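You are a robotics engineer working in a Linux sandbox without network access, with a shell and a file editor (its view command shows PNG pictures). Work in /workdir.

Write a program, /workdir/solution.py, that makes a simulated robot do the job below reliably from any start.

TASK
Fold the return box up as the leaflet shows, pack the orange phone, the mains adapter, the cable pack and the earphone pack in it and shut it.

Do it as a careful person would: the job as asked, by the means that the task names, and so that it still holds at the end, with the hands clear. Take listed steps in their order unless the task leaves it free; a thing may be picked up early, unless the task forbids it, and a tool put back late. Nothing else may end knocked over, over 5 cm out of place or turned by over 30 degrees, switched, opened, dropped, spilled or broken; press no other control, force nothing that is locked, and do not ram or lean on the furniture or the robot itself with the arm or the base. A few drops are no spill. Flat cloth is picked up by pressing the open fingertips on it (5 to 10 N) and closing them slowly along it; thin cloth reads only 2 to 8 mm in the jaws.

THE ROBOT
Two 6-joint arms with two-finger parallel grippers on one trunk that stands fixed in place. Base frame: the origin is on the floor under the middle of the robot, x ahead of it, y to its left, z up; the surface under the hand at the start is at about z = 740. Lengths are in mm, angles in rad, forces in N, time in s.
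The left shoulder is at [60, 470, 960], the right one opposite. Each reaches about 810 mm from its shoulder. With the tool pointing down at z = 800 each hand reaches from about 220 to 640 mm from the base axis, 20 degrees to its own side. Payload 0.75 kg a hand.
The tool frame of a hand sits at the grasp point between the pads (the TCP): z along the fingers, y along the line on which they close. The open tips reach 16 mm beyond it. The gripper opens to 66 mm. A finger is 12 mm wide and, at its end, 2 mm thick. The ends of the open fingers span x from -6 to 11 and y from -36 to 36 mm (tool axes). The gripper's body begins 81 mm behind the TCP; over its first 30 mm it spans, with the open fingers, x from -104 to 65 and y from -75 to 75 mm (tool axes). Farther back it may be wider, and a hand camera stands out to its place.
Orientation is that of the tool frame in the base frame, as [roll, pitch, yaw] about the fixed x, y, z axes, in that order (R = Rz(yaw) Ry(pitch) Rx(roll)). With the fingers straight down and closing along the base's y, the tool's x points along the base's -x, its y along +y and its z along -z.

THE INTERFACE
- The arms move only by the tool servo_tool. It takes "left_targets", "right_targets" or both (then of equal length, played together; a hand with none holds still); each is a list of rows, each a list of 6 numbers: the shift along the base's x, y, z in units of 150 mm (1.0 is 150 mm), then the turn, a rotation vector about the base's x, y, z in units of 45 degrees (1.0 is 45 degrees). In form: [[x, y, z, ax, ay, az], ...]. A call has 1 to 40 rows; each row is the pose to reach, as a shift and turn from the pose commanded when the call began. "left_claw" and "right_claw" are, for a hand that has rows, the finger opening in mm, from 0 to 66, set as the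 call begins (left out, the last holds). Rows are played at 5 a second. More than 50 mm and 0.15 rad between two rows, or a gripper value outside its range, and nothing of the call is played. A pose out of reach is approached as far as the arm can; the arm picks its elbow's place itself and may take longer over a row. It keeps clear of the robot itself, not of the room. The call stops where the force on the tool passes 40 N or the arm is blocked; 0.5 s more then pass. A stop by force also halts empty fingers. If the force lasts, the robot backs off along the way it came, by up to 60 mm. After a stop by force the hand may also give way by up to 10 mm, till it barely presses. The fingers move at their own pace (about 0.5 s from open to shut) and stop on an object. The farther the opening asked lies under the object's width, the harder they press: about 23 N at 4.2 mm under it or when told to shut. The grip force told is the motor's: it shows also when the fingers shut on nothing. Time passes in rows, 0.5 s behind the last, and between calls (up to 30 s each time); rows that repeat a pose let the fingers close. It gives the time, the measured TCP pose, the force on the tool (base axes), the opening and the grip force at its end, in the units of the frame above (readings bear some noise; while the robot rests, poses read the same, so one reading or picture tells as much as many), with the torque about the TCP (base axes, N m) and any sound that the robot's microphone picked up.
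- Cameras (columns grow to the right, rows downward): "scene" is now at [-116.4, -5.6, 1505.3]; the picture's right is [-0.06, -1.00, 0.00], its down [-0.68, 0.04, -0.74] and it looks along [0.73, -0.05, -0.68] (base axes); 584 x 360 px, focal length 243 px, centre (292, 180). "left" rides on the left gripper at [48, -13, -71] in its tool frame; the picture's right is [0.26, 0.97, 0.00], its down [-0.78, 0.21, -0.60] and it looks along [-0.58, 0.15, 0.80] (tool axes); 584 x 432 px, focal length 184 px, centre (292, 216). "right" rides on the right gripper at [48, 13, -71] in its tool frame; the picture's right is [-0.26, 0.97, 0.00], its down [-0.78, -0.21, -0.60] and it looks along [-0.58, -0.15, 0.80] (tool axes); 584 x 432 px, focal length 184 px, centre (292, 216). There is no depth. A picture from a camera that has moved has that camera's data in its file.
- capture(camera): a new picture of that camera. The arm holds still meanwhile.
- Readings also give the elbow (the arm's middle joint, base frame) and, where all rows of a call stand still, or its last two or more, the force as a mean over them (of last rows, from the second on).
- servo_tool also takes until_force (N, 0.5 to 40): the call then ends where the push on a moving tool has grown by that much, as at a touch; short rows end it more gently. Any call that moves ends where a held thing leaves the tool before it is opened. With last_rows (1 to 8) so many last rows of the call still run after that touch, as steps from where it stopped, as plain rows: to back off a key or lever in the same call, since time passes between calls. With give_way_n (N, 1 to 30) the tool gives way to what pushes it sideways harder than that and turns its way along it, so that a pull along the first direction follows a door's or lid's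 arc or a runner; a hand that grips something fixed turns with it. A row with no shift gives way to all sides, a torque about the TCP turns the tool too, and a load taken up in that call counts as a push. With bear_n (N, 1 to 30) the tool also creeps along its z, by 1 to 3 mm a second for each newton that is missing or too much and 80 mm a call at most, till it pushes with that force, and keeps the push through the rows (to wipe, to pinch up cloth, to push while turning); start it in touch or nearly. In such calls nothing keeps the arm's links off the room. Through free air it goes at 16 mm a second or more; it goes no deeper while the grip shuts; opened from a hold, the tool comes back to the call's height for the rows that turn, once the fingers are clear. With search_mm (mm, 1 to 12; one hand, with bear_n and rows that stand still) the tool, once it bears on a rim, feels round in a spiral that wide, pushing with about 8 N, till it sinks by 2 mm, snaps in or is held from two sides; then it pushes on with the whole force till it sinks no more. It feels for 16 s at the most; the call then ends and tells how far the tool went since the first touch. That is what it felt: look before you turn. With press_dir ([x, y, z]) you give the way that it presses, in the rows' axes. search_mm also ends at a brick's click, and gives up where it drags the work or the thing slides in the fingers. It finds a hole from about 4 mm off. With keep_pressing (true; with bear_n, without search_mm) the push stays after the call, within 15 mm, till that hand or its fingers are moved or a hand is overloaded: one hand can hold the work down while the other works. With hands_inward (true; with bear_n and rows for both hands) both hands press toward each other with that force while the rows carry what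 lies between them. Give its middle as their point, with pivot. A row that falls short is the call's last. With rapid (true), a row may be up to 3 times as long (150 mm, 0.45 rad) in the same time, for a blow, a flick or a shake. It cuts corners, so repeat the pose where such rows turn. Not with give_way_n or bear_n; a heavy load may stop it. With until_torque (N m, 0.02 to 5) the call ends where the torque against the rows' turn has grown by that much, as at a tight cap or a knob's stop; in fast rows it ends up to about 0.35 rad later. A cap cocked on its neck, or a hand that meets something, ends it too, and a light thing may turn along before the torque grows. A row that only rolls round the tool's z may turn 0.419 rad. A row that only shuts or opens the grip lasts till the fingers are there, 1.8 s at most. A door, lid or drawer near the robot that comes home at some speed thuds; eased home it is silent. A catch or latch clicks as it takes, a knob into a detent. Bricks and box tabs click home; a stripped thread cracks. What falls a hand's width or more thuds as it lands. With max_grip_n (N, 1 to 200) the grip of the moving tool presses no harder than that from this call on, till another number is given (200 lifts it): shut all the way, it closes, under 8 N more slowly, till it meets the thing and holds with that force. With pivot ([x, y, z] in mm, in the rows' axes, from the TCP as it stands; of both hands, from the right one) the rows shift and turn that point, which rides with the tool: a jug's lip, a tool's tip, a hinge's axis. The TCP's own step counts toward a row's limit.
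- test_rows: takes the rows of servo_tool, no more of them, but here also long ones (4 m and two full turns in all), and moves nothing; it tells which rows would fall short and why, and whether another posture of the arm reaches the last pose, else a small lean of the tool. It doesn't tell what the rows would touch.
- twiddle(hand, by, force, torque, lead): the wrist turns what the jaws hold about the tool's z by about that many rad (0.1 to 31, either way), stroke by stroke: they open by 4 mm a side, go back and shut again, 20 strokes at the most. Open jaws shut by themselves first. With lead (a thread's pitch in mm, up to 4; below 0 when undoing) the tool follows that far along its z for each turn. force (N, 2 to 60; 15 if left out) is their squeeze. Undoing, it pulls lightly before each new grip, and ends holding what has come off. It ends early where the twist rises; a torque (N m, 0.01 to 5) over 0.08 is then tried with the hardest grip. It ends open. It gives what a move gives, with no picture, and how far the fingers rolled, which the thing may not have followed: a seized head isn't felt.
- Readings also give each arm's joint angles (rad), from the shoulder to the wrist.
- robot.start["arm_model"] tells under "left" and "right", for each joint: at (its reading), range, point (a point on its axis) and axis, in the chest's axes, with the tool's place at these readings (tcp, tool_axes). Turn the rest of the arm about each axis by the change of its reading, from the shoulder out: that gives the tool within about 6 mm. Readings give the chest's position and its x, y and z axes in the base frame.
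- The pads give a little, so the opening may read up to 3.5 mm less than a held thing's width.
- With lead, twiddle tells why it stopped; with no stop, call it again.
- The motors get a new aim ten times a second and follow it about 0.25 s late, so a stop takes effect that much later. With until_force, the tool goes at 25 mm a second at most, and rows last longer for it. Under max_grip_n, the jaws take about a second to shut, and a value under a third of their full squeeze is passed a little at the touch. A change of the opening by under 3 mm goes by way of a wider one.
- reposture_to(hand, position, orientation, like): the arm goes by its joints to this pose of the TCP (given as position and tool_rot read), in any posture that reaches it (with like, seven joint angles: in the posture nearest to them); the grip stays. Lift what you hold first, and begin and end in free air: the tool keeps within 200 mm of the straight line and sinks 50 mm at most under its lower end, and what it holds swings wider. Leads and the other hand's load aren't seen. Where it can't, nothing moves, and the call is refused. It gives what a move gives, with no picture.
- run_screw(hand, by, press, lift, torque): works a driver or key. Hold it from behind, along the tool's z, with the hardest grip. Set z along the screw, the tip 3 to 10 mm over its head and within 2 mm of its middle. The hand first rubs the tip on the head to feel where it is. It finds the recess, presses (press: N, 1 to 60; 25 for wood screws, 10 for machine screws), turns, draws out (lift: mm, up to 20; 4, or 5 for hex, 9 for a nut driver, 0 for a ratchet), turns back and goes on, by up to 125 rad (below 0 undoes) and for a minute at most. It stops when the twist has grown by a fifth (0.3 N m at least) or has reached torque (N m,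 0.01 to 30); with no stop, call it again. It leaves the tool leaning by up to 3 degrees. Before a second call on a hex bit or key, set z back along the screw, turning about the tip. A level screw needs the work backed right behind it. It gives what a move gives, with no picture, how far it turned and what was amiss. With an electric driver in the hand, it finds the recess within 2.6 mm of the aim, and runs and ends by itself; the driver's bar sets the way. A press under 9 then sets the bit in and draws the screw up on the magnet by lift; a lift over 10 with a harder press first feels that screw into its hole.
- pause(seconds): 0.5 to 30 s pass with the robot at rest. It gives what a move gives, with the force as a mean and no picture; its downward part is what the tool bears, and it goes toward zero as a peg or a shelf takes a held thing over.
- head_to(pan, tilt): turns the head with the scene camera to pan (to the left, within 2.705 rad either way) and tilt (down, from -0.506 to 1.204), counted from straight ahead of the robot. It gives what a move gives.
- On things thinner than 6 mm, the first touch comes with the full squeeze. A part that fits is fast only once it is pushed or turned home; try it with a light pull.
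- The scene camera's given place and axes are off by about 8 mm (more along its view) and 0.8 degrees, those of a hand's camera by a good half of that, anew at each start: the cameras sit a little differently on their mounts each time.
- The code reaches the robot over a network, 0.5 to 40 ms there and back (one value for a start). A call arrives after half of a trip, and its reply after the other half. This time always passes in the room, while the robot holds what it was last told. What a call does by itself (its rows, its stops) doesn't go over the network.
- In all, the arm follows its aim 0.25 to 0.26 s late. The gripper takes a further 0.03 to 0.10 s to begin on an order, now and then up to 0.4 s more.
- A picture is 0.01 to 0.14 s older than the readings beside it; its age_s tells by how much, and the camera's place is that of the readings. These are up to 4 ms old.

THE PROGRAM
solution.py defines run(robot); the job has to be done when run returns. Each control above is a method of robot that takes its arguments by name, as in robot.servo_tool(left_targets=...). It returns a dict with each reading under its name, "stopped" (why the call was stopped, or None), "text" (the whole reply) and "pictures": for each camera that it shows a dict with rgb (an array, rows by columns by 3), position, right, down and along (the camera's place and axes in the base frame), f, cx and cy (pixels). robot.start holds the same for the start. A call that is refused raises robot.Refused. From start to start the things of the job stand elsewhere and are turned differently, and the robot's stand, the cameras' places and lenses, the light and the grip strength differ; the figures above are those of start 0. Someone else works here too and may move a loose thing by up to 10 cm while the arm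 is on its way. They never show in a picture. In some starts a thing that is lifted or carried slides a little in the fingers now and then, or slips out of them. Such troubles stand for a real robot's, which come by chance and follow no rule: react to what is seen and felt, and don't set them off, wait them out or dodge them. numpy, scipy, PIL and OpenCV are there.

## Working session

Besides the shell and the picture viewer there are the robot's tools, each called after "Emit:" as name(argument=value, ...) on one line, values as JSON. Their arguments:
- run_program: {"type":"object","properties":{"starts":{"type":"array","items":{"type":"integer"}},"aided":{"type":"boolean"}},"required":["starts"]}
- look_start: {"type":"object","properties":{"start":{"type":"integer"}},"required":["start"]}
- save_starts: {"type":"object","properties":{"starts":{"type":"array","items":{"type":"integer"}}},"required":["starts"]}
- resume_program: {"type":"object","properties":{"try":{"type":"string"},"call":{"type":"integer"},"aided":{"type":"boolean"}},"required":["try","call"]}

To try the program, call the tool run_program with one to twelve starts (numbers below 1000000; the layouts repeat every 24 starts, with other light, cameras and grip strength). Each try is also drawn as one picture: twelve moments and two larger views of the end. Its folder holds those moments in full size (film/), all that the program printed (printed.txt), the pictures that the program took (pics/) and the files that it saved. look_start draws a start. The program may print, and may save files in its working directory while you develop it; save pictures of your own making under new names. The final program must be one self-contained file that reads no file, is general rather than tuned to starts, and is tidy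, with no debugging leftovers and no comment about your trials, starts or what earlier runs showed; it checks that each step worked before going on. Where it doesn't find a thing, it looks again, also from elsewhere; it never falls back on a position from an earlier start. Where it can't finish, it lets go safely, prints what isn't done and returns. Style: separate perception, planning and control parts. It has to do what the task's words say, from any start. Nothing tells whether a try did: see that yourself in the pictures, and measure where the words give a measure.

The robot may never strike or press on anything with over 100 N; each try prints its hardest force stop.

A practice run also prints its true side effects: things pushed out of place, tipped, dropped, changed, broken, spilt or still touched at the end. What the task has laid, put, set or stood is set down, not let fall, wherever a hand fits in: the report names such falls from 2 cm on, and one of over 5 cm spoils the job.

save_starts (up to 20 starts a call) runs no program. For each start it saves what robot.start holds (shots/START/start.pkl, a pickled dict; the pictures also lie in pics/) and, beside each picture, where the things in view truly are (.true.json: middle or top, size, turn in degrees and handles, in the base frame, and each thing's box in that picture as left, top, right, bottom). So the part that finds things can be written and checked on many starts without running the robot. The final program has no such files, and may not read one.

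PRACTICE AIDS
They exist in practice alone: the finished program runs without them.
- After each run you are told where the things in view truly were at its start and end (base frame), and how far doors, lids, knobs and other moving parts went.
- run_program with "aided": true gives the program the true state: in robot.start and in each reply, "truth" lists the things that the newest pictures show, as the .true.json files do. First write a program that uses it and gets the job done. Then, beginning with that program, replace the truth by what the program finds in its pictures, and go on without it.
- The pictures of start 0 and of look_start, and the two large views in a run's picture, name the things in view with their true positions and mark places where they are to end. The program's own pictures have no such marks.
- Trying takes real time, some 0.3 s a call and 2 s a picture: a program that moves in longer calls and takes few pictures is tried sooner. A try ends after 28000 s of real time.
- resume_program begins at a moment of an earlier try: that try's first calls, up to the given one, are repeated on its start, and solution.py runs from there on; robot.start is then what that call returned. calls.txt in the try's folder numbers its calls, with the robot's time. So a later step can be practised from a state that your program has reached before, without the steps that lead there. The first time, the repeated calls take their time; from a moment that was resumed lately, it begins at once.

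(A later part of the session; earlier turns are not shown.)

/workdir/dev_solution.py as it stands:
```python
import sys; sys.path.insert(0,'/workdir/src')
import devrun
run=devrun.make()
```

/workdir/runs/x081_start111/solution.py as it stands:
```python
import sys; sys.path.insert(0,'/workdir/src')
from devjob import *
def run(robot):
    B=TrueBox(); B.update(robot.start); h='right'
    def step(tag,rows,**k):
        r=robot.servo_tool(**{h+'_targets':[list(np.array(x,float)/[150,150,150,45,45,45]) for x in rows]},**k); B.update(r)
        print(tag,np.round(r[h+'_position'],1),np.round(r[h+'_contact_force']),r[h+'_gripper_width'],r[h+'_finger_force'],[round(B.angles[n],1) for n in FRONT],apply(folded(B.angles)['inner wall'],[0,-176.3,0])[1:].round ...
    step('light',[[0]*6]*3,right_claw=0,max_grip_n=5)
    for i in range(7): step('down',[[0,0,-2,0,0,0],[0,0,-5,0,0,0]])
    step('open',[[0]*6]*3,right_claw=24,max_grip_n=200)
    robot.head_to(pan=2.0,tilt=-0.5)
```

```bash
cd /workdir && cp dev_solution.py solution.py && sed -i "s/devrun.make()/devrun.make('fold_front')/" solution.py && echo "110_start372 fold_ears 324" > from.txt && python tr.py 110_start372 324 369 left FW WT IW | cut -c1-110
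```

```text
325 roll_front 1,-119,118 1,-184,107 w66 F 4,-4,-4 50/17/5 t-122.7,87.9 b432,-8
326 roll_front 1,-130,110 0,-176,88 w52 F -2,2,4 50/17/5 t-122.7,87.9 b432,-8
327 roll_front -1,-131,74 -2,-178,51 w52 F -2,1,4 50/17/5 t-122.7,87.9 b432,-8
328 roll_front -1,-122,69 -1,-168,46 w52 F 10,-6,3 51/17/6 t-119.9,89.3 b432,-8
329 roll_front 0,-110,74 0,-156,51 w52 F 9,-7,2 58/17/6 t-108.3,94.3 b432,-8
330 roll_front 0,-105,75 0,-151,53 w52 F 10,-7,2 62/17/6 t-102.9,96.1 b432,-8
331 roll_front -0,-98,78 -0,-145,55 w52 F 10,-8,2 66/17/6 t-94.9,98.2 b432,-8
332 roll_front 1,-89,80 1,-136,57 w52 F 10,-8,4 73/18/6 t-83.9,99.9 b432,-8
333 roll_front -1,-80,80 -1,-126,58 w52 F 11,-9,1 79/18/6 t-72.5,100.2 b432,-8
334 roll_front -2,-72,80 -2,-118,57 w52 F 10,-8,2 85/19/6 t-62.1,99.4 b432,-8
335 roll_front -2,-64,79 -2,-111,56 w52 F 10,-9,2 89/20/6 t-52.1,97.3 b432,-8
336 roll_front -2,-61,78 -2,-107,55 w52 F 11,-10,2 91/22/7 t-47.6,95.5 b432,-8
337 roll_front -2,-57,76 -2,-103,54 w52 F 10,-10,4 91/28/10 t-41.6,91.6 b432,-8
338 roll_front -2,-55,74 -2,-101,52 w52 F 8,-10,5 91/31/11 t-38.1,88.7 b432,-8
339 roll_front -2,-52,71 -2,-98,49 w52 F 9,-9,8 91/37/14 t-32.7,83.3 b432,-9
340 roll_front -2,-49,68 -2,-96,46 w52 F 7,-10,7 91/43/14 t-28.8,78.1 b432,-9
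341 roll_front -2,-47,66 -2,-94,44 w52 F 6,-10,7 91/49/14 t-26.1,73.5 b432,-9
342 roll_front -2,-43,61 -2,-90,39 w52 F 10,-12,5 92/60/14 t-21.8,64.1 b432,-9
343 roll_front -2,-38,60 -2,-84,37 w52 F 9,-11,7 92/63/15 t-20.8,60.6 b432,-9
344 roll_front -2,-37,59 -2,-83,36 w52 F 7,-11,9 92/63/18 t-20.5,58.4 b432,-9
345 roll_front -2,-36,54 -2,-80,35 w48 F 9,-13,11 91/62/27 t-20.2,52.0 b432,-9
346 roll_front -2,-35,51 -2,-77,35 w45 F 9,-11,12 91/62/33 t-20.7,47.1 b432,-9
347 roll_front -2,-35,50 -2,-77,36 w45 F 8,-11,12 91/60/38 t-21.3,44.6 b432,-9
348 roll_front 5,-37,36 4,-76,25 w40 F 7,-8,5 89/84/37 t-27.5,26.5 b432,-9
349 roll_front 5,-39,32 5,-78,23 w40 F 11,-7,6 87/91/37 t-31.3,22.9 b432,-9
350 roll_front 3,-39,30 3,-78,24 w40 F 5,-2,6 87/90/40 t-32.7,20.9 b432,-9
351 roll_front 2,-43,27 1,-76,23 w32 F -4,4,1 88/90/49 t-37.1,15.7 b432,-9
352 roll_front 2,-47,23 1,-79,20 w32 F -5,6,6 88/90/58 t-42.4,11.2 b432,-9
353 roll_front 2,-50,21 1,-79,20 w29 F 11,-7,2 88/92/61 t-46.5,8.0 b432,-9
354 draw_tabs 1,-47,20 1,-79,21 w32 F 12,-11,4 88/93/57 t-44.0,9.4 b432,-9
355 draw_tabs -1,-44,14 -1,-76,15 w32 F 14,-12,4 88/95/57 t-45.2,8.4 b432,-9
356 draw_tabs -1,-45,8 -1,-77,10 w32 F 13,-12,3 89/96/58 t-47.2,7.1 b432,-9
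357 draw_tabs -1,-45,5 -1,-77,7 w32 F -4,6,4 89/96/58 t-47.5,7.0 b432,-9
358 draw_tabs -0,-49,4 -1,-75,5 w26 F 8,-9,-0 88/88/72 t-51.2,6.4 b432,-8
359 draw_tabs -0,-48,3 -1,-75,5 w26 F -2,2,4 88/88/71 t-50.9,6.4 b432,-8
360 draw_tabs -0,-52,4 -1,-75,5 w23 F -15,21,-6 89/88/76 t-53.7,5.5 b432,-8
361 draw_tabs -0,-60,4 -1,-79,5 w18 F 11,-12,1 90/70/109 t-66.1,5.2 b432,-8
362 draw_tabs -1,-60,4 -1,-78,5 w18 F 3,-3,-3 90/70/109 t-66.0,5.2 b432,-8
363 draw_tabs -1,-62,6 -1,-77,7 w14 F -10,11,-5 90/70/109 t-66.0,5.2 b432,-8
364 draw_tabs -0,-65,7 -0,-74,7 w9 F -19,20,-10 90/71/110 t-67.5,5.0 b431,-7
365 draw_tabs 1,-66,14 1,-75,14 w9 F -10,14,-9 90/76/104 t-67.4,4.4 b431,-7
366 drag_tabs 1,-66,14 1,-75,15 w9 F -11,14,-3 90/76/104 t-67.5,4.4 b431,-7
367 drag_tabs -1,-65,20 -1,-75,20 w10 F -9,10,0 90/78/102 t-67.4,4.2 b431,-7
368 drag_tabs 2,-65,3 2,-74,4 w10 F -5,6,20 90/82/98 t-67.3,3.7 b431,-7
369 drag_tabs 2,-65,3 2,-74,4 w10 F -8,9,14 90/82/98 t-67.3,3.7 b431,-7
```

Emit:
resume_program(try="109_start372", call=414, aided=true)

```text
start 372: the program ran to its end; ended at 695 s after 71 calls; force stops 0; side effects: none; picture: runs/111_start372/film.png
truly, at the start (base frame, mm): return box middle [412.0, 16.0, 741.0], turned 176.0 degrees; orange phone middle [540.0, 376.0, 748.0], turned 36.0 degrees; return box inside top [412.0, 14.0, 743.0], turned 176.0 degrees; mains adapter middle [314.0, 347.0, 751.0], turned -36.0 degrees; cable pack middle [347.0, -368.0, 750.0], turned 95.0 degrees; earphone pack middle [602.0, -343.0, 749.0], turned -130.0 degrees; return box right front ear middle [296.0, 124.0, 741.0], turned to -0.0 degrees (shut 90.0, open 0.0); return box wall top middle [421.0, 142.0, 741.0], turned to -0.0 degrees (shut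 90.0, open 0.0); return box front wall middle [419.0, 114.0, 741.0], turned to -0.0 degrees (shut 90.0, open 0.0); return box inner wall middle [423.0, 169.0, 741.0], turned to -0.0 degrees (shut 90.0, open 0.0); return box right side middle [288.0, 25.0, 741.0], turned to 0.0 degrees (shut 90.0, open 0.0); return box right back ear middle [281.0, -73.0, 741.0], turned to 0.0 degrees (shut 90.0, open 0.0); return box right lid wing middle [284.0, -171.0, 741.0], turned to 0.0 degrees (shut 90.0, open 0.0); return box back wall middle [404.0, -83.0, 741.0], turned to -0.0 degrees (shut 90.0, open 0.0); return box lid middle [397.0, -176.0, 741.0], turned to 0.0 degrees (shut 90.0, open 0.0); return box left front ear middle [542.0, 106.0, 741.0], turned to -0.0 degrees (shut 90.0, open 0.0)
truly, at the end (base frame, mm): return box middle [430.0, -16.0, 741.0], turned 174.0 degrees; return box inside top [430.0, -17.0, 743.0], turned 174.0 degrees; cable pack middle [347.0, -368.0, 750.0], turned 95.0 degrees; earphone pack middle [602.0, -343.0, 749.0], turned -130.0 degrees; return box lid flap middle [401.0, -296.0, 742.0], turned to 0.0 degrees (shut 90.0, open 0.0); return box right lid wing middle [297.0, -199.0, 742.0], turned to 0.2 degrees (shut 90.0, open 0.0); return box lid middle [410.0, -207.0, 741.0], turned to 0.0 degrees (shut 90.0, open 0.0); return box back wall middle [420.0, -114.0, 741.0], turned to 0.0 degrees (shut 90.0, open 0.0); return box right back ear middle [351.0, -79.0, 766.0], turned to 89.7 degrees (shut 90.0, open 0.0); return box right front ear middle [367.0, 62.0, 767.0], turned to 89.6 degrees (shut 90.0, open 0.0); return box left back ear middle [494.0, -93.0, 766.0], turned to 90.1 degrees (shut 90.0, open 0.0); return box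 wall top middle [437.0, 55.0, 791.0], turned to 84.9 degrees (shut 90.0, open 0.0); return box front wall middle [437.0, 58.0, 766.0], turned to 89.4 degrees (shut 90.0, open 0.0)
truly, parts that move: return box right front ear turns from 90 (shut) to 0 (open) degrees: -0 at the start, -24.3 to 146.9 on the way, 89.6 at the end; return box wall top turns from 90 (shut) to 0 (open) degrees: -0 at the start, -0 to 97.4 on the way, 84.9 at the end; return box front wall turns from 90 (shut) to 0 (open) degrees: -0 at the start, -0.1 to 92.1 on the way, 89.4 at the end; return box inner wall turns from 90 (shut) to 0 (open) degrees: -0 at the start, -0 to 108.9 on the way, 94.2 at the end; return box right side turns from 90 (shut) to 0 (open) degrees: 0 at the start, 0 to 145 on the way, 89 at the end; return box right back ear turns from 90 (shut) to 0 (open) degrees: 0 at the start, -24.3 to 155.6 on the way, 89.7 at the end; return box right lid wing turns from 90 (shut) to 0 (open) degrees: 0 at the start, 0 to 0.2 on the way, 0.2 at the end; return box back wall turns from 90 (shut) to 0 (open) degrees: -0 at the start, -0.9 to 1.9 on the way, 0 at the end
```

```bash
cd /workdir && rm from.txt; cp fallback_104.py solution.py; cut -c1-200 runs/111_start372/out.txt | head -40; python tr.py 111_start372 336 400 left FW WT IW | cut -c1-110
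```

```text
  327s 260/0.98 e6,-2,-0.4 FW48?:45 WT17:26 IW5:1~3 NS83?:81 NFE85?:89 NBE90?:91 FS84?:88 FFE88?:90 FBE90?:91 
- lock the front wall @327
  342l 55/0.96 e5,-3,0.2 square_side
  !378 STOP stopped in row 1 (left hand): the held thing left the tool; the commanded pose is now the  fold_front>draw_tabs
  !384 heard click, click seat_tabs>drag_tabs
  394s 328/0.91 e4,-2,-0.5 FW89?:90 WT85?:87 IW94?:99 NS89?:88 NFE90:87 FS89?:94 
== fold_front call 394 clock 692 [430 -16 174.1] FW89? WT85? IW94? NS89? NFE90 NBE90 FS89? FFE90? FBE90?
END [430 -16 174.1] FW89? WT85? IW94? NS89? NFE90 NBE90 FS89? FFE90? FBE90?
END ora[ -69. -401.    6.] mai[ 153. -349.   10.] cab[ 46. 359.   8.] ear[-205.  307.    8.]
336 fold_front 149,-401,217 155,-466,217 w66 F -4,1,-1 48/17/5 t-126.0,86.0 b428,-15
337 square_sid 130,-35,89 w0 F 7,-8,1 48/17/5 t-126.0,86.0 b428,-15
338 square_sid 128,-35,37 w0 F -1,2,5 48/17/5 t-126.0,86.0 b428,-15
339 square_sid 110,-34,38 w0 F 17,-13,8 48/17/5 t-126.0,86.0 b429,-16
340 square_sid 130,-35,39 w0 F -10,9,-5 48/17/5 t-126.0,86.0 b429,-16
341 square_sid 130,-34,83 w0 F 0,-0,-7 48/17/5 t-126.0,86.0 b429,-16
343 roll_front 128,-36,109 w0 F -1,1,-6 48/17/5 t-126.0,86.0 b429,-16
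344 roll_front 1,-132,109 1,-179,86 w52 F 10,-4,1 48/17/5 t-126.0,86.0 b429,-16
345 roll_front 2,-131,71 2,-178,49 w52 F -3,0,4 48/17/5 t-126.0,86.0 b429,-16
346 roll_front 0,-123,67 0,-170,44 w52 F 10,-7,4 51/17/5 t-120.8,88.8 b429,-16
347 roll_front 0,-107,73 1,-154,49 w52 F 11,-6,2 60/18/5 t-105.3,95.3 b429,-16
348 roll_front 1,-101,75 1,-148,52 w52 F 11,-7,1 64/18/5 t-99.4,97.0 b429,-16
349 roll_front 2,-94,78 2,-141,55 w52 F 11,-7,0 69/18/5 t-90.0,99.0 b429,-16
350 roll_front 1,-84,79 1,-131,56 w52 F 12,-8,2 76/18/5 t-77.5,100.3 b429,-16
351 roll_front 0,-74,79 1,-121,56 w52 F 11,-9,3 83/19/5 t-65.0,99.8 b429,-16
352 roll_front -0,-64,78 -0,-111,55 w52 F 12,-9,3 89/20/6 t-52.5,97.4 b429,-16
353 roll_front -0,-61,77 -0,-107,54 w52 F 11,-10,3 91/22/7 t-47.4,95.4 b429,-16
354 roll_front -1,-58,76 -1,-105,53 w52 F 11,-9,5 91/26/9 t-42.9,92.6 b429,-17
355 roll_front -1,-55,73 -1,-102,50 w52 F 11,-9,6 91/31/11 t-37.8,88.6 b429,-17
356 roll_front -1,-52,71 -2,-99,48 w52 F 11,-9,7 91/37/13 t-33.2,83.8 b429,-17
357 roll_front -1,-49,68 -2,-96,45 w52 F 8,-8,8 91/44/14 t-28.7,78.0 b429,-17
358 roll_front -1,-45,64 -1,-92,41 w52 F 11,-10,6 92/52/14 t-24.3,71.0 b429,-17
359 roll_front -2,-43,62 -2,-89,40 w52 F 11,-11,6 92/57/14 t-22.2,66.5 b429,-17
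360 roll_front -2,-40,60 -1,-86,38 w52 F 7,-9,6 92/61/14 t-20.9,62.5 b429,-17
361 roll_front -2,-39,58 -2,-85,35 w52 F 10,-13,11 92/63/16 t-20.1,59.1 b429,-17
362 roll_front -3,-37,55 -3,-80,35 w48 F 11,-13,12 92/61/24 t-20.0,54.2 b429,-17
363 roll_front -3,-37,53 -3,-77,37 w44 F 12,-15,15 92/62/28 t-20.1,50.6 b429,-17
364 roll_front -3,-37,52 -3,-78,38 w44 F 12,-15,17 92/62/30 t-20.3,49.4 b429,-17
365 roll_front -3,-37,52 -3,-79,39 w44 F 10,-14,18 91/61/33 t-20.5,48.1 b429,-17
366 roll_front -3,-37,49 -3,-76,39 w40 F 5,-9,15 91/62/37 t-21.3,43.8 b429,-17
367 roll_front 10,-41,28 9,-78,21 w37 F 11,-6,5 88/96/38 t-34.1,17.8 b429,-17
368 roll_front 7,-42,25 7,-78,21 w37 F 14,-8,4 88/97/40 t-35.8,15.8 b429,-17
369 roll_front 3,-46,23 3,-78,21 w32 F 13,-7,4 88/97/47 t-40.2,11.6 b429,-17
370 roll_front 2,-49,22 2,-78,21 w29 F 16,-8,4 88/97/52 t-43.7,9.0 b429,-17
371 draw_tabs -0,-45,21 0,-77,22 w32 F 16,-12,3 88/97/49 t-41.1,10.9 b429,-17
372 draw_tabs -0,-43,15 -0,-75,16 w32 F 15,-11,5 88/97/52 t-43.3,9.3 b429,-17
373 draw_tabs -1,-44,11 -1,-76,13 w32 F 3,-1,7 89/97/55 t-45.6,7.9 b429,-17
374 draw_tabs 1,-46,3 1,-78,5 w32 F 16,-13,8 89/97/58 t-47.8,6.8 b429,-17
375 draw_tabs 1,-47,3 1,-75,4 w28 F -10,12,4 89/97/60 t-49.1,6.1 b429,-17
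376 draw_tabs 1,-52,3 1,-75,4 w23 F -14,16,-6 89/88/75 t-53.6,5.4 b429,-17
377 draw_tabs 1,-55,3 1,-75,4 w20 F -20,19,-7 89/81/86 t-56.6,5.4 b429,-17
378 draw_tabs 1,-63,5 1,-77,6 w14 F 12,-12,1 90/70/109 t-66.2,5.2 b430,-18
379 draw_tabs 2,-64,3 2,-78,4 w14 F -18,16,-6 90/70/109 t-66.1,5.2 b430,-18
380 draw_tabs 4,-64,5 4,-75,6 w11 F -18,19,-3 90/70/109 t-66.2,5.2 b429,-16
381 draw_tabs 4,-64,8 4,-76,9 w11 F -15,19,-11 90/70/109 t-66.1,5.2 b429,-16
382 drag_tabs 5,-66,10 4,-75,10 w9 F -8,10,-11 90/71/109 t-67.5,5.0 b429,-16
383 drag_tabs 4,-66,12 4,-76,12 w10 F -5,7,-2 90/75/105 t-67.5,4.5 b429,-16
384 drag_tabs 5,-65,3 5,-75,3 w10 F 11,-11,19 90/81/99 t-67.4,3.8 b429,-16
385 drag_tabs 4,-65,3 4,-75,3 w10 F 14,-14,14 90/81/99 t-67.4,3.8 b429,-16
386 seat_tabs 3,-61,3 3,-83,4 w22 F 9,-10,14 90/81/98 t-66.3,3.9 b429,-16
387 seat_tabs 7,-61,61 7,-85,61 w24 F 1,0,-5 90/81/98 t-66.3,3.9 b429,-16
388 press_ridg -0,-68,64 w0 F 16,-14,1 90/81/98 t-66.3,3.9 b429,-16
389 press_ridg -1,-70,64 w0 F 0,-1,-5 89/85/94 t-66.3,3.4 b429,-16
390  -0,-69,98 w0 F -3,3,-5 89/85/94 t-66.3,3.4 b429,-16
391  0,-68,98 w0 F -5,4,-4 89/85/94 t-66.3,3.4 b430,-15
392  -0,-69,99 w0 F -6,4,-5 89/85/94 t-66.3,3.4 b430,-16
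393  152,-402,226 158,-468,227 w66 F -8,1,-0 89/85/94 t-66.3,3.4 b430,-16
```

```bash
cd /workdir && ls && wc -l src/*.py && grep -n "TooFar" src/*.py
```

```text
a.txt
b.txt
boxposes.pkl
build.py
cal.pkl
cal1.py
cal2.py
chk.py
dev_solution.py
dry.py
ed.py
fallback_097.py
fallback_104.py
final.py
ident.py
ident2.py
ident3.py
ident4.py
items.pkl
last.sh
lg.py
lt.py
o.sh
old_solution.py
pics
pv.py
ra.py
rp.py
runs
s.sh
shots
show.py
solution.py
src
src_090
src_097pre
src_100
src_104
src_109
src_old
src_old2
start0
t1.py
t10.py
t11.py
t12.py
t13.py
t14.py
t15.py
t16.py
t17.py
t18.py
t19.py
t2.py
t20.py
t21.py
t22.py
t23.py
t3.py
t4.py
t5.py
t6.py
t7.py
t8.py
t9.py
tcal.py
tcv.py
tf.py
tflex.py
tfs.py
tg.py
ti0.py
ti1.py
ti2.py
ti3.py
ti4.py
ti5.py
ti6.py
ti7.py
ti8.py
tq.py
tr.py
ts.py
tt.py
tt2.py
tv.py
v
   101 src/blank.py
    23 src/clash.py
   233 src/ctl.py
    32 src/dev.py
    42 src/devjob.py
    85 src/devrun.py
    27 src/exp1.py
   106 src/eyes.py
   392 src/folder.py
   149 src/hands.py
   190 src/job.py
   164 src/kin.py
   175 src/layout.py
    53 src/model0.py
    33 src/opt.py
   121 src/packer.py
   245 src/plan.py
    22 src/plot.py
    24 src/rec.py
   502 src/see.py
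   201 src/things.py
  2920 total
src/job.py:155:            except TooFar:
src/packer.py:6:class TooFar(Trouble):
src/packer.py:29:                raise TooFar(f"the {name} lies too far out")
```

```bash
cd /workdir && cat src/folder.py
```

```text
from hands import *


class Folder:
    """Folds the blank and shuts the box. The front hand is the one on the side of the front wall."""

    def __init__(self, hands):
        self.hands, self.arms, self.box = hands, hands.arms, hands.box
        self.front, self.back = HANDS[::int(self.box.mirror)]
        self.tops = {}
        self.rolled = 0.0       # about how far the inner wall's crease has been bent
        self.lid_gap = 180.0    # the degrees by which the lid was last seen to stand open

    def angles(self, names):
        return [self.box.angles[name] for name in names]

    def top_for(self, name, usual, want, most):
        """How far to bend a crease: the usual angle first, and then as much more as it fell short."""
        if name in self.tops and self.box.angles[name] > want / 2:
            usual = max(usual, min(self.tops[name] + (want - self.box.angles[name]) / CREASE_KEEPS, most))
        self.tops[name] = usual
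        return usual

    def drag_blank(self, goal):
        """Both hands press on the flat blank and slide it."""
        hands = self.hands
        holds = {self.front: hold_stance(0, -108, (0, -25), 8), self.back: hold_stance(0, 160, (0, 20), 8)}
        hands.travel({h: s.but(25 * UP) for h, s in holds.items()})
        hands.look(self.front)
        hands.land(holds)
        hands.play({h: [s.but(push=s.push / 2), s] for h, s in holds.items()})
        places = slide_path(self.box.place, goal, 6.0)
        paths = {h: [hands.pose(h, s, place) for place in places] for h, s in holds.items()}
        push = {h: holds[h].push + 7 * unit(paths[h][-1][:3, 3] - self.arms[h].goal[:3, 3]) * [1, 1, 0] for h in holds}
        self.box.moved_to(goal, 10.0)
        self.arms.follow(paths, push=push)
        for hand in HANDS:
            self.arms[hand].settle()

    def prise(self, hand, edge, top, grip):
        """One finger comes down beside an edge; as the fingers close, its pad takes hold and lifts the edge.

        A run of panels buckles under the squeeze. Lifted briskly, it does so at the crease nearer the base.
        """
        hands, arm, flat = self.hands, self.arms[hand], np.zeros(len(top))
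        hands.land({hand: edge.stance(flat, gap=5.0)}, depth=14.0)
        hands.nudge(hand, [-edge.outward * min(k, 8) for k in range(2, 18, 2)], 0, max_grip_n=grip)
        shift = (hands.tip(hand) - edge.corner(flat)) * [1, 1, 0]
        rows, stride = [s.but(shift) for s in edge.prise(top, grip, arm.opening)], len(top)
        for name, angle in zip(edge.names, top):
            self.box.expect(name, 0.3 * angle, 20.0 if angle == max(top) else 5.0)
        hands.stance[hand] = rows[0]
        hands.work(hand, rows[:8])
        hands.work(hand, rows[:7:-stride][::-1], 4 * stride)
        hands.nudge(hand, np.zeros((8 + 2 * stride, 3)))
        hands.set_fingers(hand, WIDE, 2, max_grip_n=200)
        hands.go({hand: edge.stance(np.array(top) * 0.6, gap=14.0).but(15 * UP)}, 10.0)

    def see_edge(self, hand, edge):
        """Look at an edge's panels, from ever farther off till their angles are clear."""
        beside = edge.stance(np.zeros(len(edge.names)), gap=14.0).but(20 * UP)
        for distance in (45.0, 90.0, 140.0):
            self.hands.travel({hand: beside.back(distance)}, 50.0)
            self.hands.look(hand)
            if self.box.knows(edge.names):
                return
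        raise Trouble(f"the {edge.names[-1]} is not seen clearly")

    def lift_edge(self, hand, edge, top, height, grip):
        """Prise at an edge till it stands this high off the table."""
        for count in range(7):
            if count:
                self.prise(hand, edge, top, grip)
            self.see_edge(hand, edge)
            if edge.corner(self.angles(edge.names))[2] > height:
                return
        raise Trouble(f"the {edge.names[-1]} does not lift")

    def fold_edge(self, hand, edge, top, ramp=RAMP):
        """Lift a panel by its free edge, and bend it far enough over for the crease to take a set."""
        hands, (name,) = self.hands, edge.names
        self.lift_edge(hand, edge, [34.0], 6.0, 10.0)
        rest = self.box.angles[name]
        rows = edge.sweep([[rest], [top]], ramp)
        hands.travel({hand: edge.stance([rest], 10.0, 8.0)}, 20.0 if rest < 25 else 60.0, 6.0)
        self.box.expect(name, rest_after(top - 10), 20.0)
        for ear in carried_by(name)[1:]:
            self.box.expect(ear, -14.0, 8.0)
        hands.play({hand: [rows[0].but(edge.outward * 3, push=-2 * UP)] + rows}, rest=3)
        self.arms.wait(4)
        back = int(0.5 * len(rows) * top / (top - rest)) + 2
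        hands.play({hand: [s.but(push=(0, 0, 0), opening=rows[-1].opening) for s in rows[::-1][1:back]]}, touch=[hand])
        hands.rise([hand], 85.0)
        hands.look(hand)

    def fold_side(self, side):
        name = f"{side} side"
        if side == "near":
            self.hands.hold(self.back, hold_stance(-45, 32, (0, 42)))
            self.fold_edge(self.front, Edge([name], 8 * EY, (0, -25)), self.top_for(name, 151, 86, 170))
        else:
            self.hands.hold(self.front, hold_stance(40, 15, (0, -35)))
            self.fold_edge(self.back, Edge([name], 45 * EY, (0, 36)), self.top_for(name, 165, 88, 180))

    def swing_ear(self, hand, name, top):
        def swing():
            return ear_swing(name, self.box.angles[PANELS[name].parent] + 2, self.box.angles[name], top)

        hands = self.hands
        hands.approach(hand, swing()[0], 55.0)
        rows = swing()
        hands.go({hand: rows[0]}, 12.0)
        self.box.expect(name, rest_after(top - 5), 20.0)
        self.box.expect(PANELS[name].parent, self.box.angles[PANELS[name].parent] - 3, 4.0)
        hands.work(hand, rows, 3)
        self.arms.wait(4)
        hands.play({hand: rows[-2:-11:-1]}, touch=[hand])
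        hands.rise([hand], 85.0)
        hands.look(hand)

    def fold_front_ears(self, names):
        self.hands.hold(self.back, hold_stance(0, 105, (0, 25)), 16.0)
        for name in names:
            self.swing_ear(self.front, name, self.top_for(name, 146, 85, 165))
        for side in SIDES:
            self.square_side(side)

    def square_side(self, side):
        """Working the ears has pulled the side outward; leaning out, it would hold them too high."""
        hands, hand, rows = self.hands, self.front, side_push(side)
        hands.travel({hand: rows[0]})
        hands.work(hand, rows[1:] + rows[-1:] * 4, 9)
        hands.play({hand: rows[::-1]})
        self.box.expect(f"{side} side", 85.0, 4.0)
        hands.rise([hand], 85.0)
        hands.look(hand)

    def fold_back_ears(self, names):
        """They must stand square, or the back wall jams on their tips."""
        if self.box.angles["front wall"] > 60:
            self.grip_wall()
        else:
            self.hands.hold(self.front, hold_stance(0, -108, (0, -25)), 16.0)
        for name in names:
            self.swing_ear(self.back, name, self.top_for(name, 164, 93, 172))
        if not self.hands.holder:
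            self.let_wall_go()

    def raise_front(self):
        hands, hand, edge = self.hands, self.front, Edge(FRONT, 0 * EY, (8, 0))
        self.lift_edge(hand, edge, [0.0, 34.0, 20.0], 3.0, 7.5)
        rows = plough(edge, 110.0, 78.0, 108.0)
        hands.travel({hand: rows[0].but(22 * UP)}, 25.0)
        hands.land({hand: rows[0]})
        for name, angle, spread in zip(FRONT, [50.0] + self.angles(FRONT[1:]), (20.0, 5.0, 4.0)):
            self.box.expect(name, angle, spread)
        hands.work(hand, rows)
        self.arms.wait(3)
        hands.play({hand: [s.but(push=(0, 0, 0)) for s in rows[:-12:-1]]}, touch=[hand])
        hands.go({hand: hands.stance[hand].but(-25 * EY + 20 * UP)})

    def roll_front(self):
        hands, hand, rest = self.hands, self.front, self.angles(FRONT)
        rows = roll_over(rest) if sum(rest[1:]) < 75 else roll_again(rest[0])
        hands.travel({hand: rows[0].but(-9 * EY + 5 * UP)}, 110.0)
        self.rolled = max(self.rolled, rest[2], 5.0)
        self.doubt_front()
        hands.guide(hand, rows, 9.0, 5.0)

    def draw_tabs(self):
        """The inner finger reaches down behind the inner wall and draws it in against the ears."""
        hands, hand = self.hands, self.front
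        hands.guide(hand, reach_behind(hands.stance[hand].tip[2]))
        if hands.tip(hand)[2] > 30:
            raise Trouble("the inner wall does not go down")
        self.rolled = 75.0
        self.doubt_front()
        hands.work(hand, pinch_wall(), 1)

    def drag_tabs(self, grip):
        """The pinching fingers slide down the wall with this squeeze, and drag the tabs into their slots."""
        hands, hand, arm = self.hands, self.front, self.arms[self.front]
        hands.set_fingers(hand, 0.0, max_grip_n=11)
        light = max(arm.opening + (PADS_SHARE * arm.grip - grip) / GRIP_RATE, 0.0)
        hands.set_fingers(hand, light, 5, max_grip_n=200)
        x, y, top = hands.tip(hand)
        pinch, push = Stance((x, y, 0), (0, 3), EX, -EY, light), min(2.8 * grip, 21.0)
        rows = [pinch.but(max(top - 2 * k, 4) * UP, push=-push * min(k / 8.4, 1.0) * UP) for k in range(1, 12)]
        hands.play({hand: rows})
        arm.settle()
        self.arms.follow({hand: []}, push={hand: -4 * UP}, rest=2)
        return pinch

    def seat_tabs(self):
        """Drag ever more firmly till the tabs click; shut fingers then press on the wall's ridge."""
        hands, hand, arm = self.hands, self.front, self.arms[self.front]
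        pinch = self.drag_tabs(5.0)
        for grip in (8.0, 10.0, 10.0):
            if not self.clicks():
                hands.set_fingers(hand, arm.opening + 5)
                hands.work(hand, [pinch.but((0, -2, z), opening=hands.stance[hand].opening) for z in (8, 14, 20, 20)])
                pinch = self.drag_tabs(grip)
        if arm.opening > 14:
            raise Trouble("the inner wall does not come in")
        x, y, _ = pinch.tip
        hands.set_fingers(hand, 24.0)
        hands.play({hand: [Stance((x, y + 4, z), (0, 0), EX, opening=24.0) for z in (8, 18, 32, 48, 65)]})
        self.press_ridge(0, y + 7)
        for along, inward in ((0, 4), (54, 7), (-54, 7)):
            if self.clicks() == 1 or not (self.clicks() or along):
                self.press_ridge(along, y + inward)

    def press_ridge(self, x, y):
        presses = [(52, force) for force in (4, 8, 12, 16, 20, 24, 24, 12)]
        presses = [(62, 0), (59, 0), (56, 0), *presses, (55, 0), (65, 0)]
        self.hands.go({self.front: Stance((x, y, 65), (0, 0), EX)}, rest=2)
        self.hands.play({self.front: [Stance((x, y, z), (0, 0), EX, push=-force * UP) for z, force in presses]})

    def clicks(self):
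        return self.arms.heard.count("click")

    def see_front(self):
        """After a failed try the front may stand in many ways; they are best told apart from its end."""
        self.hands.travel({self.front: Stance((105, -105, 115), (14, -4), EX, opening=WIDE)}, 115.0)
        self.doubt_front()
        self.hands.look(self.front)

    def doubt_front(self):
        for name, angle, spread in zip(FRONT, (55, 50, self.rolled), (20, 15, 11)):
            self.box.expect(name, angle, spread)

    def fold_front(self):
        hands, hand = self.hands, self.front
        hands.hold(self.back, hold_stance(0, 42, (0, 44)).but(opening=30.0), 21.0)
        if self.box.angles["front wall"] < 80:
            for side in SIDES:
                if self.box.angles[f"{side} side"] < 81:
                    self.square_side(side)
        if self.rolled:
            self.see_front()
        if self.box.angles["front wall"] < 35:
            self.raise_front()
            hands.travel({hand: Stance((0, -150, 110), (8, -10), EX, opening=WIDE)})
            hands.look(hand)
        if self.box.angles["front wall"] < 35 or not self.box.knows(FRONT[:1]):
            raise Trouble("the front wall is not seen to rise")
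        if self.box.angles["front wall"] < 80:
            self.roll_front()
        else:
            hands.travel({hand: reach_behind(50.0)[0].but(10 * UP)}, 110.0)
        self.draw_tabs()
        self.seat_tabs()
        if self.clicks():
            for name, angle in LOCKED.items():
                self.box.expect(name, angle, 8.0 if name == "front wall" else 2.0)

    def grip_wall(self):
        hands, hand = self.hands, self.front
        hands.approach(hand, wall_grip(), 50.0)
        hands.go({hand: wall_grip()}, 10.0)
        hands.play({hand: [wall_grip(0.0)]}, rest=3, touch=[hand])
        if not 3 < self.arms[hand].opening < 14:
            raise Trouble("the front wall is not in the grip")

    def let_wall_go(self):
        self.hands.set_fingers(self.front, wall_grip().opening)

    def slide_box(self, goal):
        self.grip_wall()
        path = [self.hands.pose(self.front, wall_grip(0.0), place) for place in slide_path(self.box.place, goal, 10.0)]
        self.box.moved_to(goal, 9.0)
        self.arms.follow({self.front: path}, touch=[self.front])
        self.let_wall_go()

    def crease_wing(self, side):
        name = f"{side} wing"
        if side == "near":
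            self.hands.hold(self.back, hold_stance(-60, 220, (0, 42)))
            self.fold_edge(self.front, Edge([name], 0 * EY, (0, -30)), self.top_for(name, 175, 96, 182))
        else:
            self.hands.hold(self.front, hold_stance(0, 172, (0, -43)))
            self.fold_edge(self.back, Edge([name], 28 * EY, (0, 40)), self.top_for(name, 167, 96, 182))

    def crease_flap(self):
        """The flap stays short of square: pressing on the front wall, it will keep the lid shut."""
        self.hands.hold(self.front, hold_stance(0, 172, (0, -43)))
        self.fold_edge(self.back, Edge(["flap"], 0 * EY, (10, 0), 24.0), self.top_for("flap", 122, 68, 135), 30.0)

    def lift_by_flap(self):
        hands, hand = self.hands, self.back
        back, flap = self.angles(["back wall", "flap"])
        hands.approach(hand, on_flap(back, flap, 30.0).back(48.0), 0.0)
        back, flap = self.angles(["back wall", "flap"])
        hands.go({hand: on_flap(back, flap, 30.0)}, 10.0)
        keys = [(back, flap, 0), (back + 4, flap - 2, 5), (50, flap - 9, 5)]
        rows = [on_flap(b, f, 0.0, pull) for b, f, pull in blend(keys, 7.0)]
        hands.play({hand: rows[:1] * 3}, touch=[hand])
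        if self.arms[hand].opening < 0.8:
            self.box.expect("flap", 40.0, 20.0)
            self.tops.pop("flap", None)
            raise Trouble("the flap is not in the grip")
        self.box.expect("back wall", 14.0, 9.0)
        self.box.expect("lid", 1.0, 3.0)
        hands.work(hand, rows, 3)
        self.arms.wait(3)
        hands.play({hand: rows[-2:4:-1] + [on_flap(20, flap, 36.0)] * 3}, touch=[hand])
        hands.go({hand: on_flap(20, flap, 36.0).but((0, -20, 45))})
        hands.look(hand)

    def raise_back(self):
        hands, hand = self.hands, self.back
        self.grip_wall()
        if self.box.angles["back wall"] < 9:
            self.lift_by_flap()
        if self.box.angles["back wall"] < 7:
            raise Trouble("the lid does not lift")
        rows = push_lid([(6, 0), (20, 20), (92, 20)])
        hands.travel({hand: rows[0].but(60 * EY)}, 150.0 + 2 * max(0.0, self.box.angles["back wall"] - 20))
        self.box.expect("back wall", 44.0, 14.0)
        self.box.expect("lid", 7.0, 5.0)
        hands.work(hand, rows, 2)
        self.arms.wait(4)
        hands.play({hand: rows[:4:-1]}, touch=[hand])
        hands.go({hand: rows[5].but(60 * EY)})
        self.let_wall_go()

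    def bring_lid(self):
        """The back hand pushes the lid over, while the front one keeps the box from sliding."""
        hands, front, back = self.hands, self.front, self.back
        hands.approach(front, backstop(-1).but(-15 * EY), 60.0, 120.0)
        wall, lid = self.angles(["back wall", "lid"])
        rows = tip_lid(wall, lid)
        hands.go({front: backstop(-1).but(-8 * EY)}, 12.0)
        hands.go({front: backstop(-1)}, 5.0)
        hands.travel({back: rows[0].but(60 * EY)}, 240.0)
        hands.work(back, rows, 3)
        self.box.expect("back wall", 89.0, 2.0)
        self.box.expect("lid", 62.0, 8.0)

    def tuck_flap(self):
        """The front hand takes over the lid, bends the flap in and lowers it behind the front wall."""
        hands, front, back = self.hands, self.front, self.back
        hands.go({front: backstop(-1).but((0, -60, 10))})
        hands.travel({front: astride_corner(62, self.box.angles["flap"], 5.0).but((0, -35, 25))}, 135.0)
        hands.look(front)
        lid, flap = self.angles(["lid", "flap"])
        over = astride_corner(lid - 1, flap, 5.0)
        hands.rise([front], over.tip[2] + 22)
        hands.go({front: over.but(22 * UP)}, 15.0)
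        hands.go({front: over}, 8.0, touch=[front])
        hands.go({back: hands.stance[back].but((0, 70, 10))})
        hands.travel({back: backstop(1).but(12 * EY)}, 70.0)
        hands.go({back: backstop(1).but(-1 * EY)}, 5.0, touch=[back])
        self.box.expect("lid", lid - 3, 4.0)
        self.box.expect("flap", flap + 2, 4.0)
        hands.look(front, 4.0)
        for lid, bend in ((64, flap + 5), (64, 90), (64, 104), (64, 117), (68, 117), (72, 117), (76, 116), (79, 114)):
            hands.play({front: [astride_corner(lid, bend, push=3.0)]}, touch=[front])
        hands.play({front: lower_lid()}, touch=[front])
        self.arms.wait(6)

    def press_lid(self):
        hands, hand = self.hands, self.front
        press = Stance((0, -45, 51), (0, -25), EY, opening=WIDE, lowest=True)
        hands.travel({self.back: backstop(1).but(4 * EY)}, 120.0)
        hands.travel({hand: press.but(60 * UP)}, 120.0)
        hands.go({hand: press}, 6.0, touch=[hand])
        hands.play({hand: [press.but(push=-5 * UP)]}, rest=2)
        self.arms.wait(4)

    def lid_slope(self):
        return sum(self.angles(["back wall", "lid"]))

    def shut(self):
        """A lid that stays nearly down has its flap in, and only needs pressing."""
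        self.lid_gap = 180.0
        try:
            if self.lid_slope() < 160:
                self.bring_lid()
                self.tuck_flap()
            else:
                self.press_lid()
            self.hands.go({self.back: backstop(1).but(25 * EY)})
            self.hands.rise(HANDS, 150.0)
        finally:
            self.box.expect("back wall", 75.0, 14.0)
            self.box.expect("lid", 70.0, 22.0)
            self.box.expect("flap", 80.0, 5.5)

    def inspect_lid(self):
        self.hands.approach(self.front, backstop(-1).but(-25 * EY), 60.0, 120.0)
        self.lid_gap = 180 - self.lid_slope() * self.box.knows(["back wall", "lid"])
```

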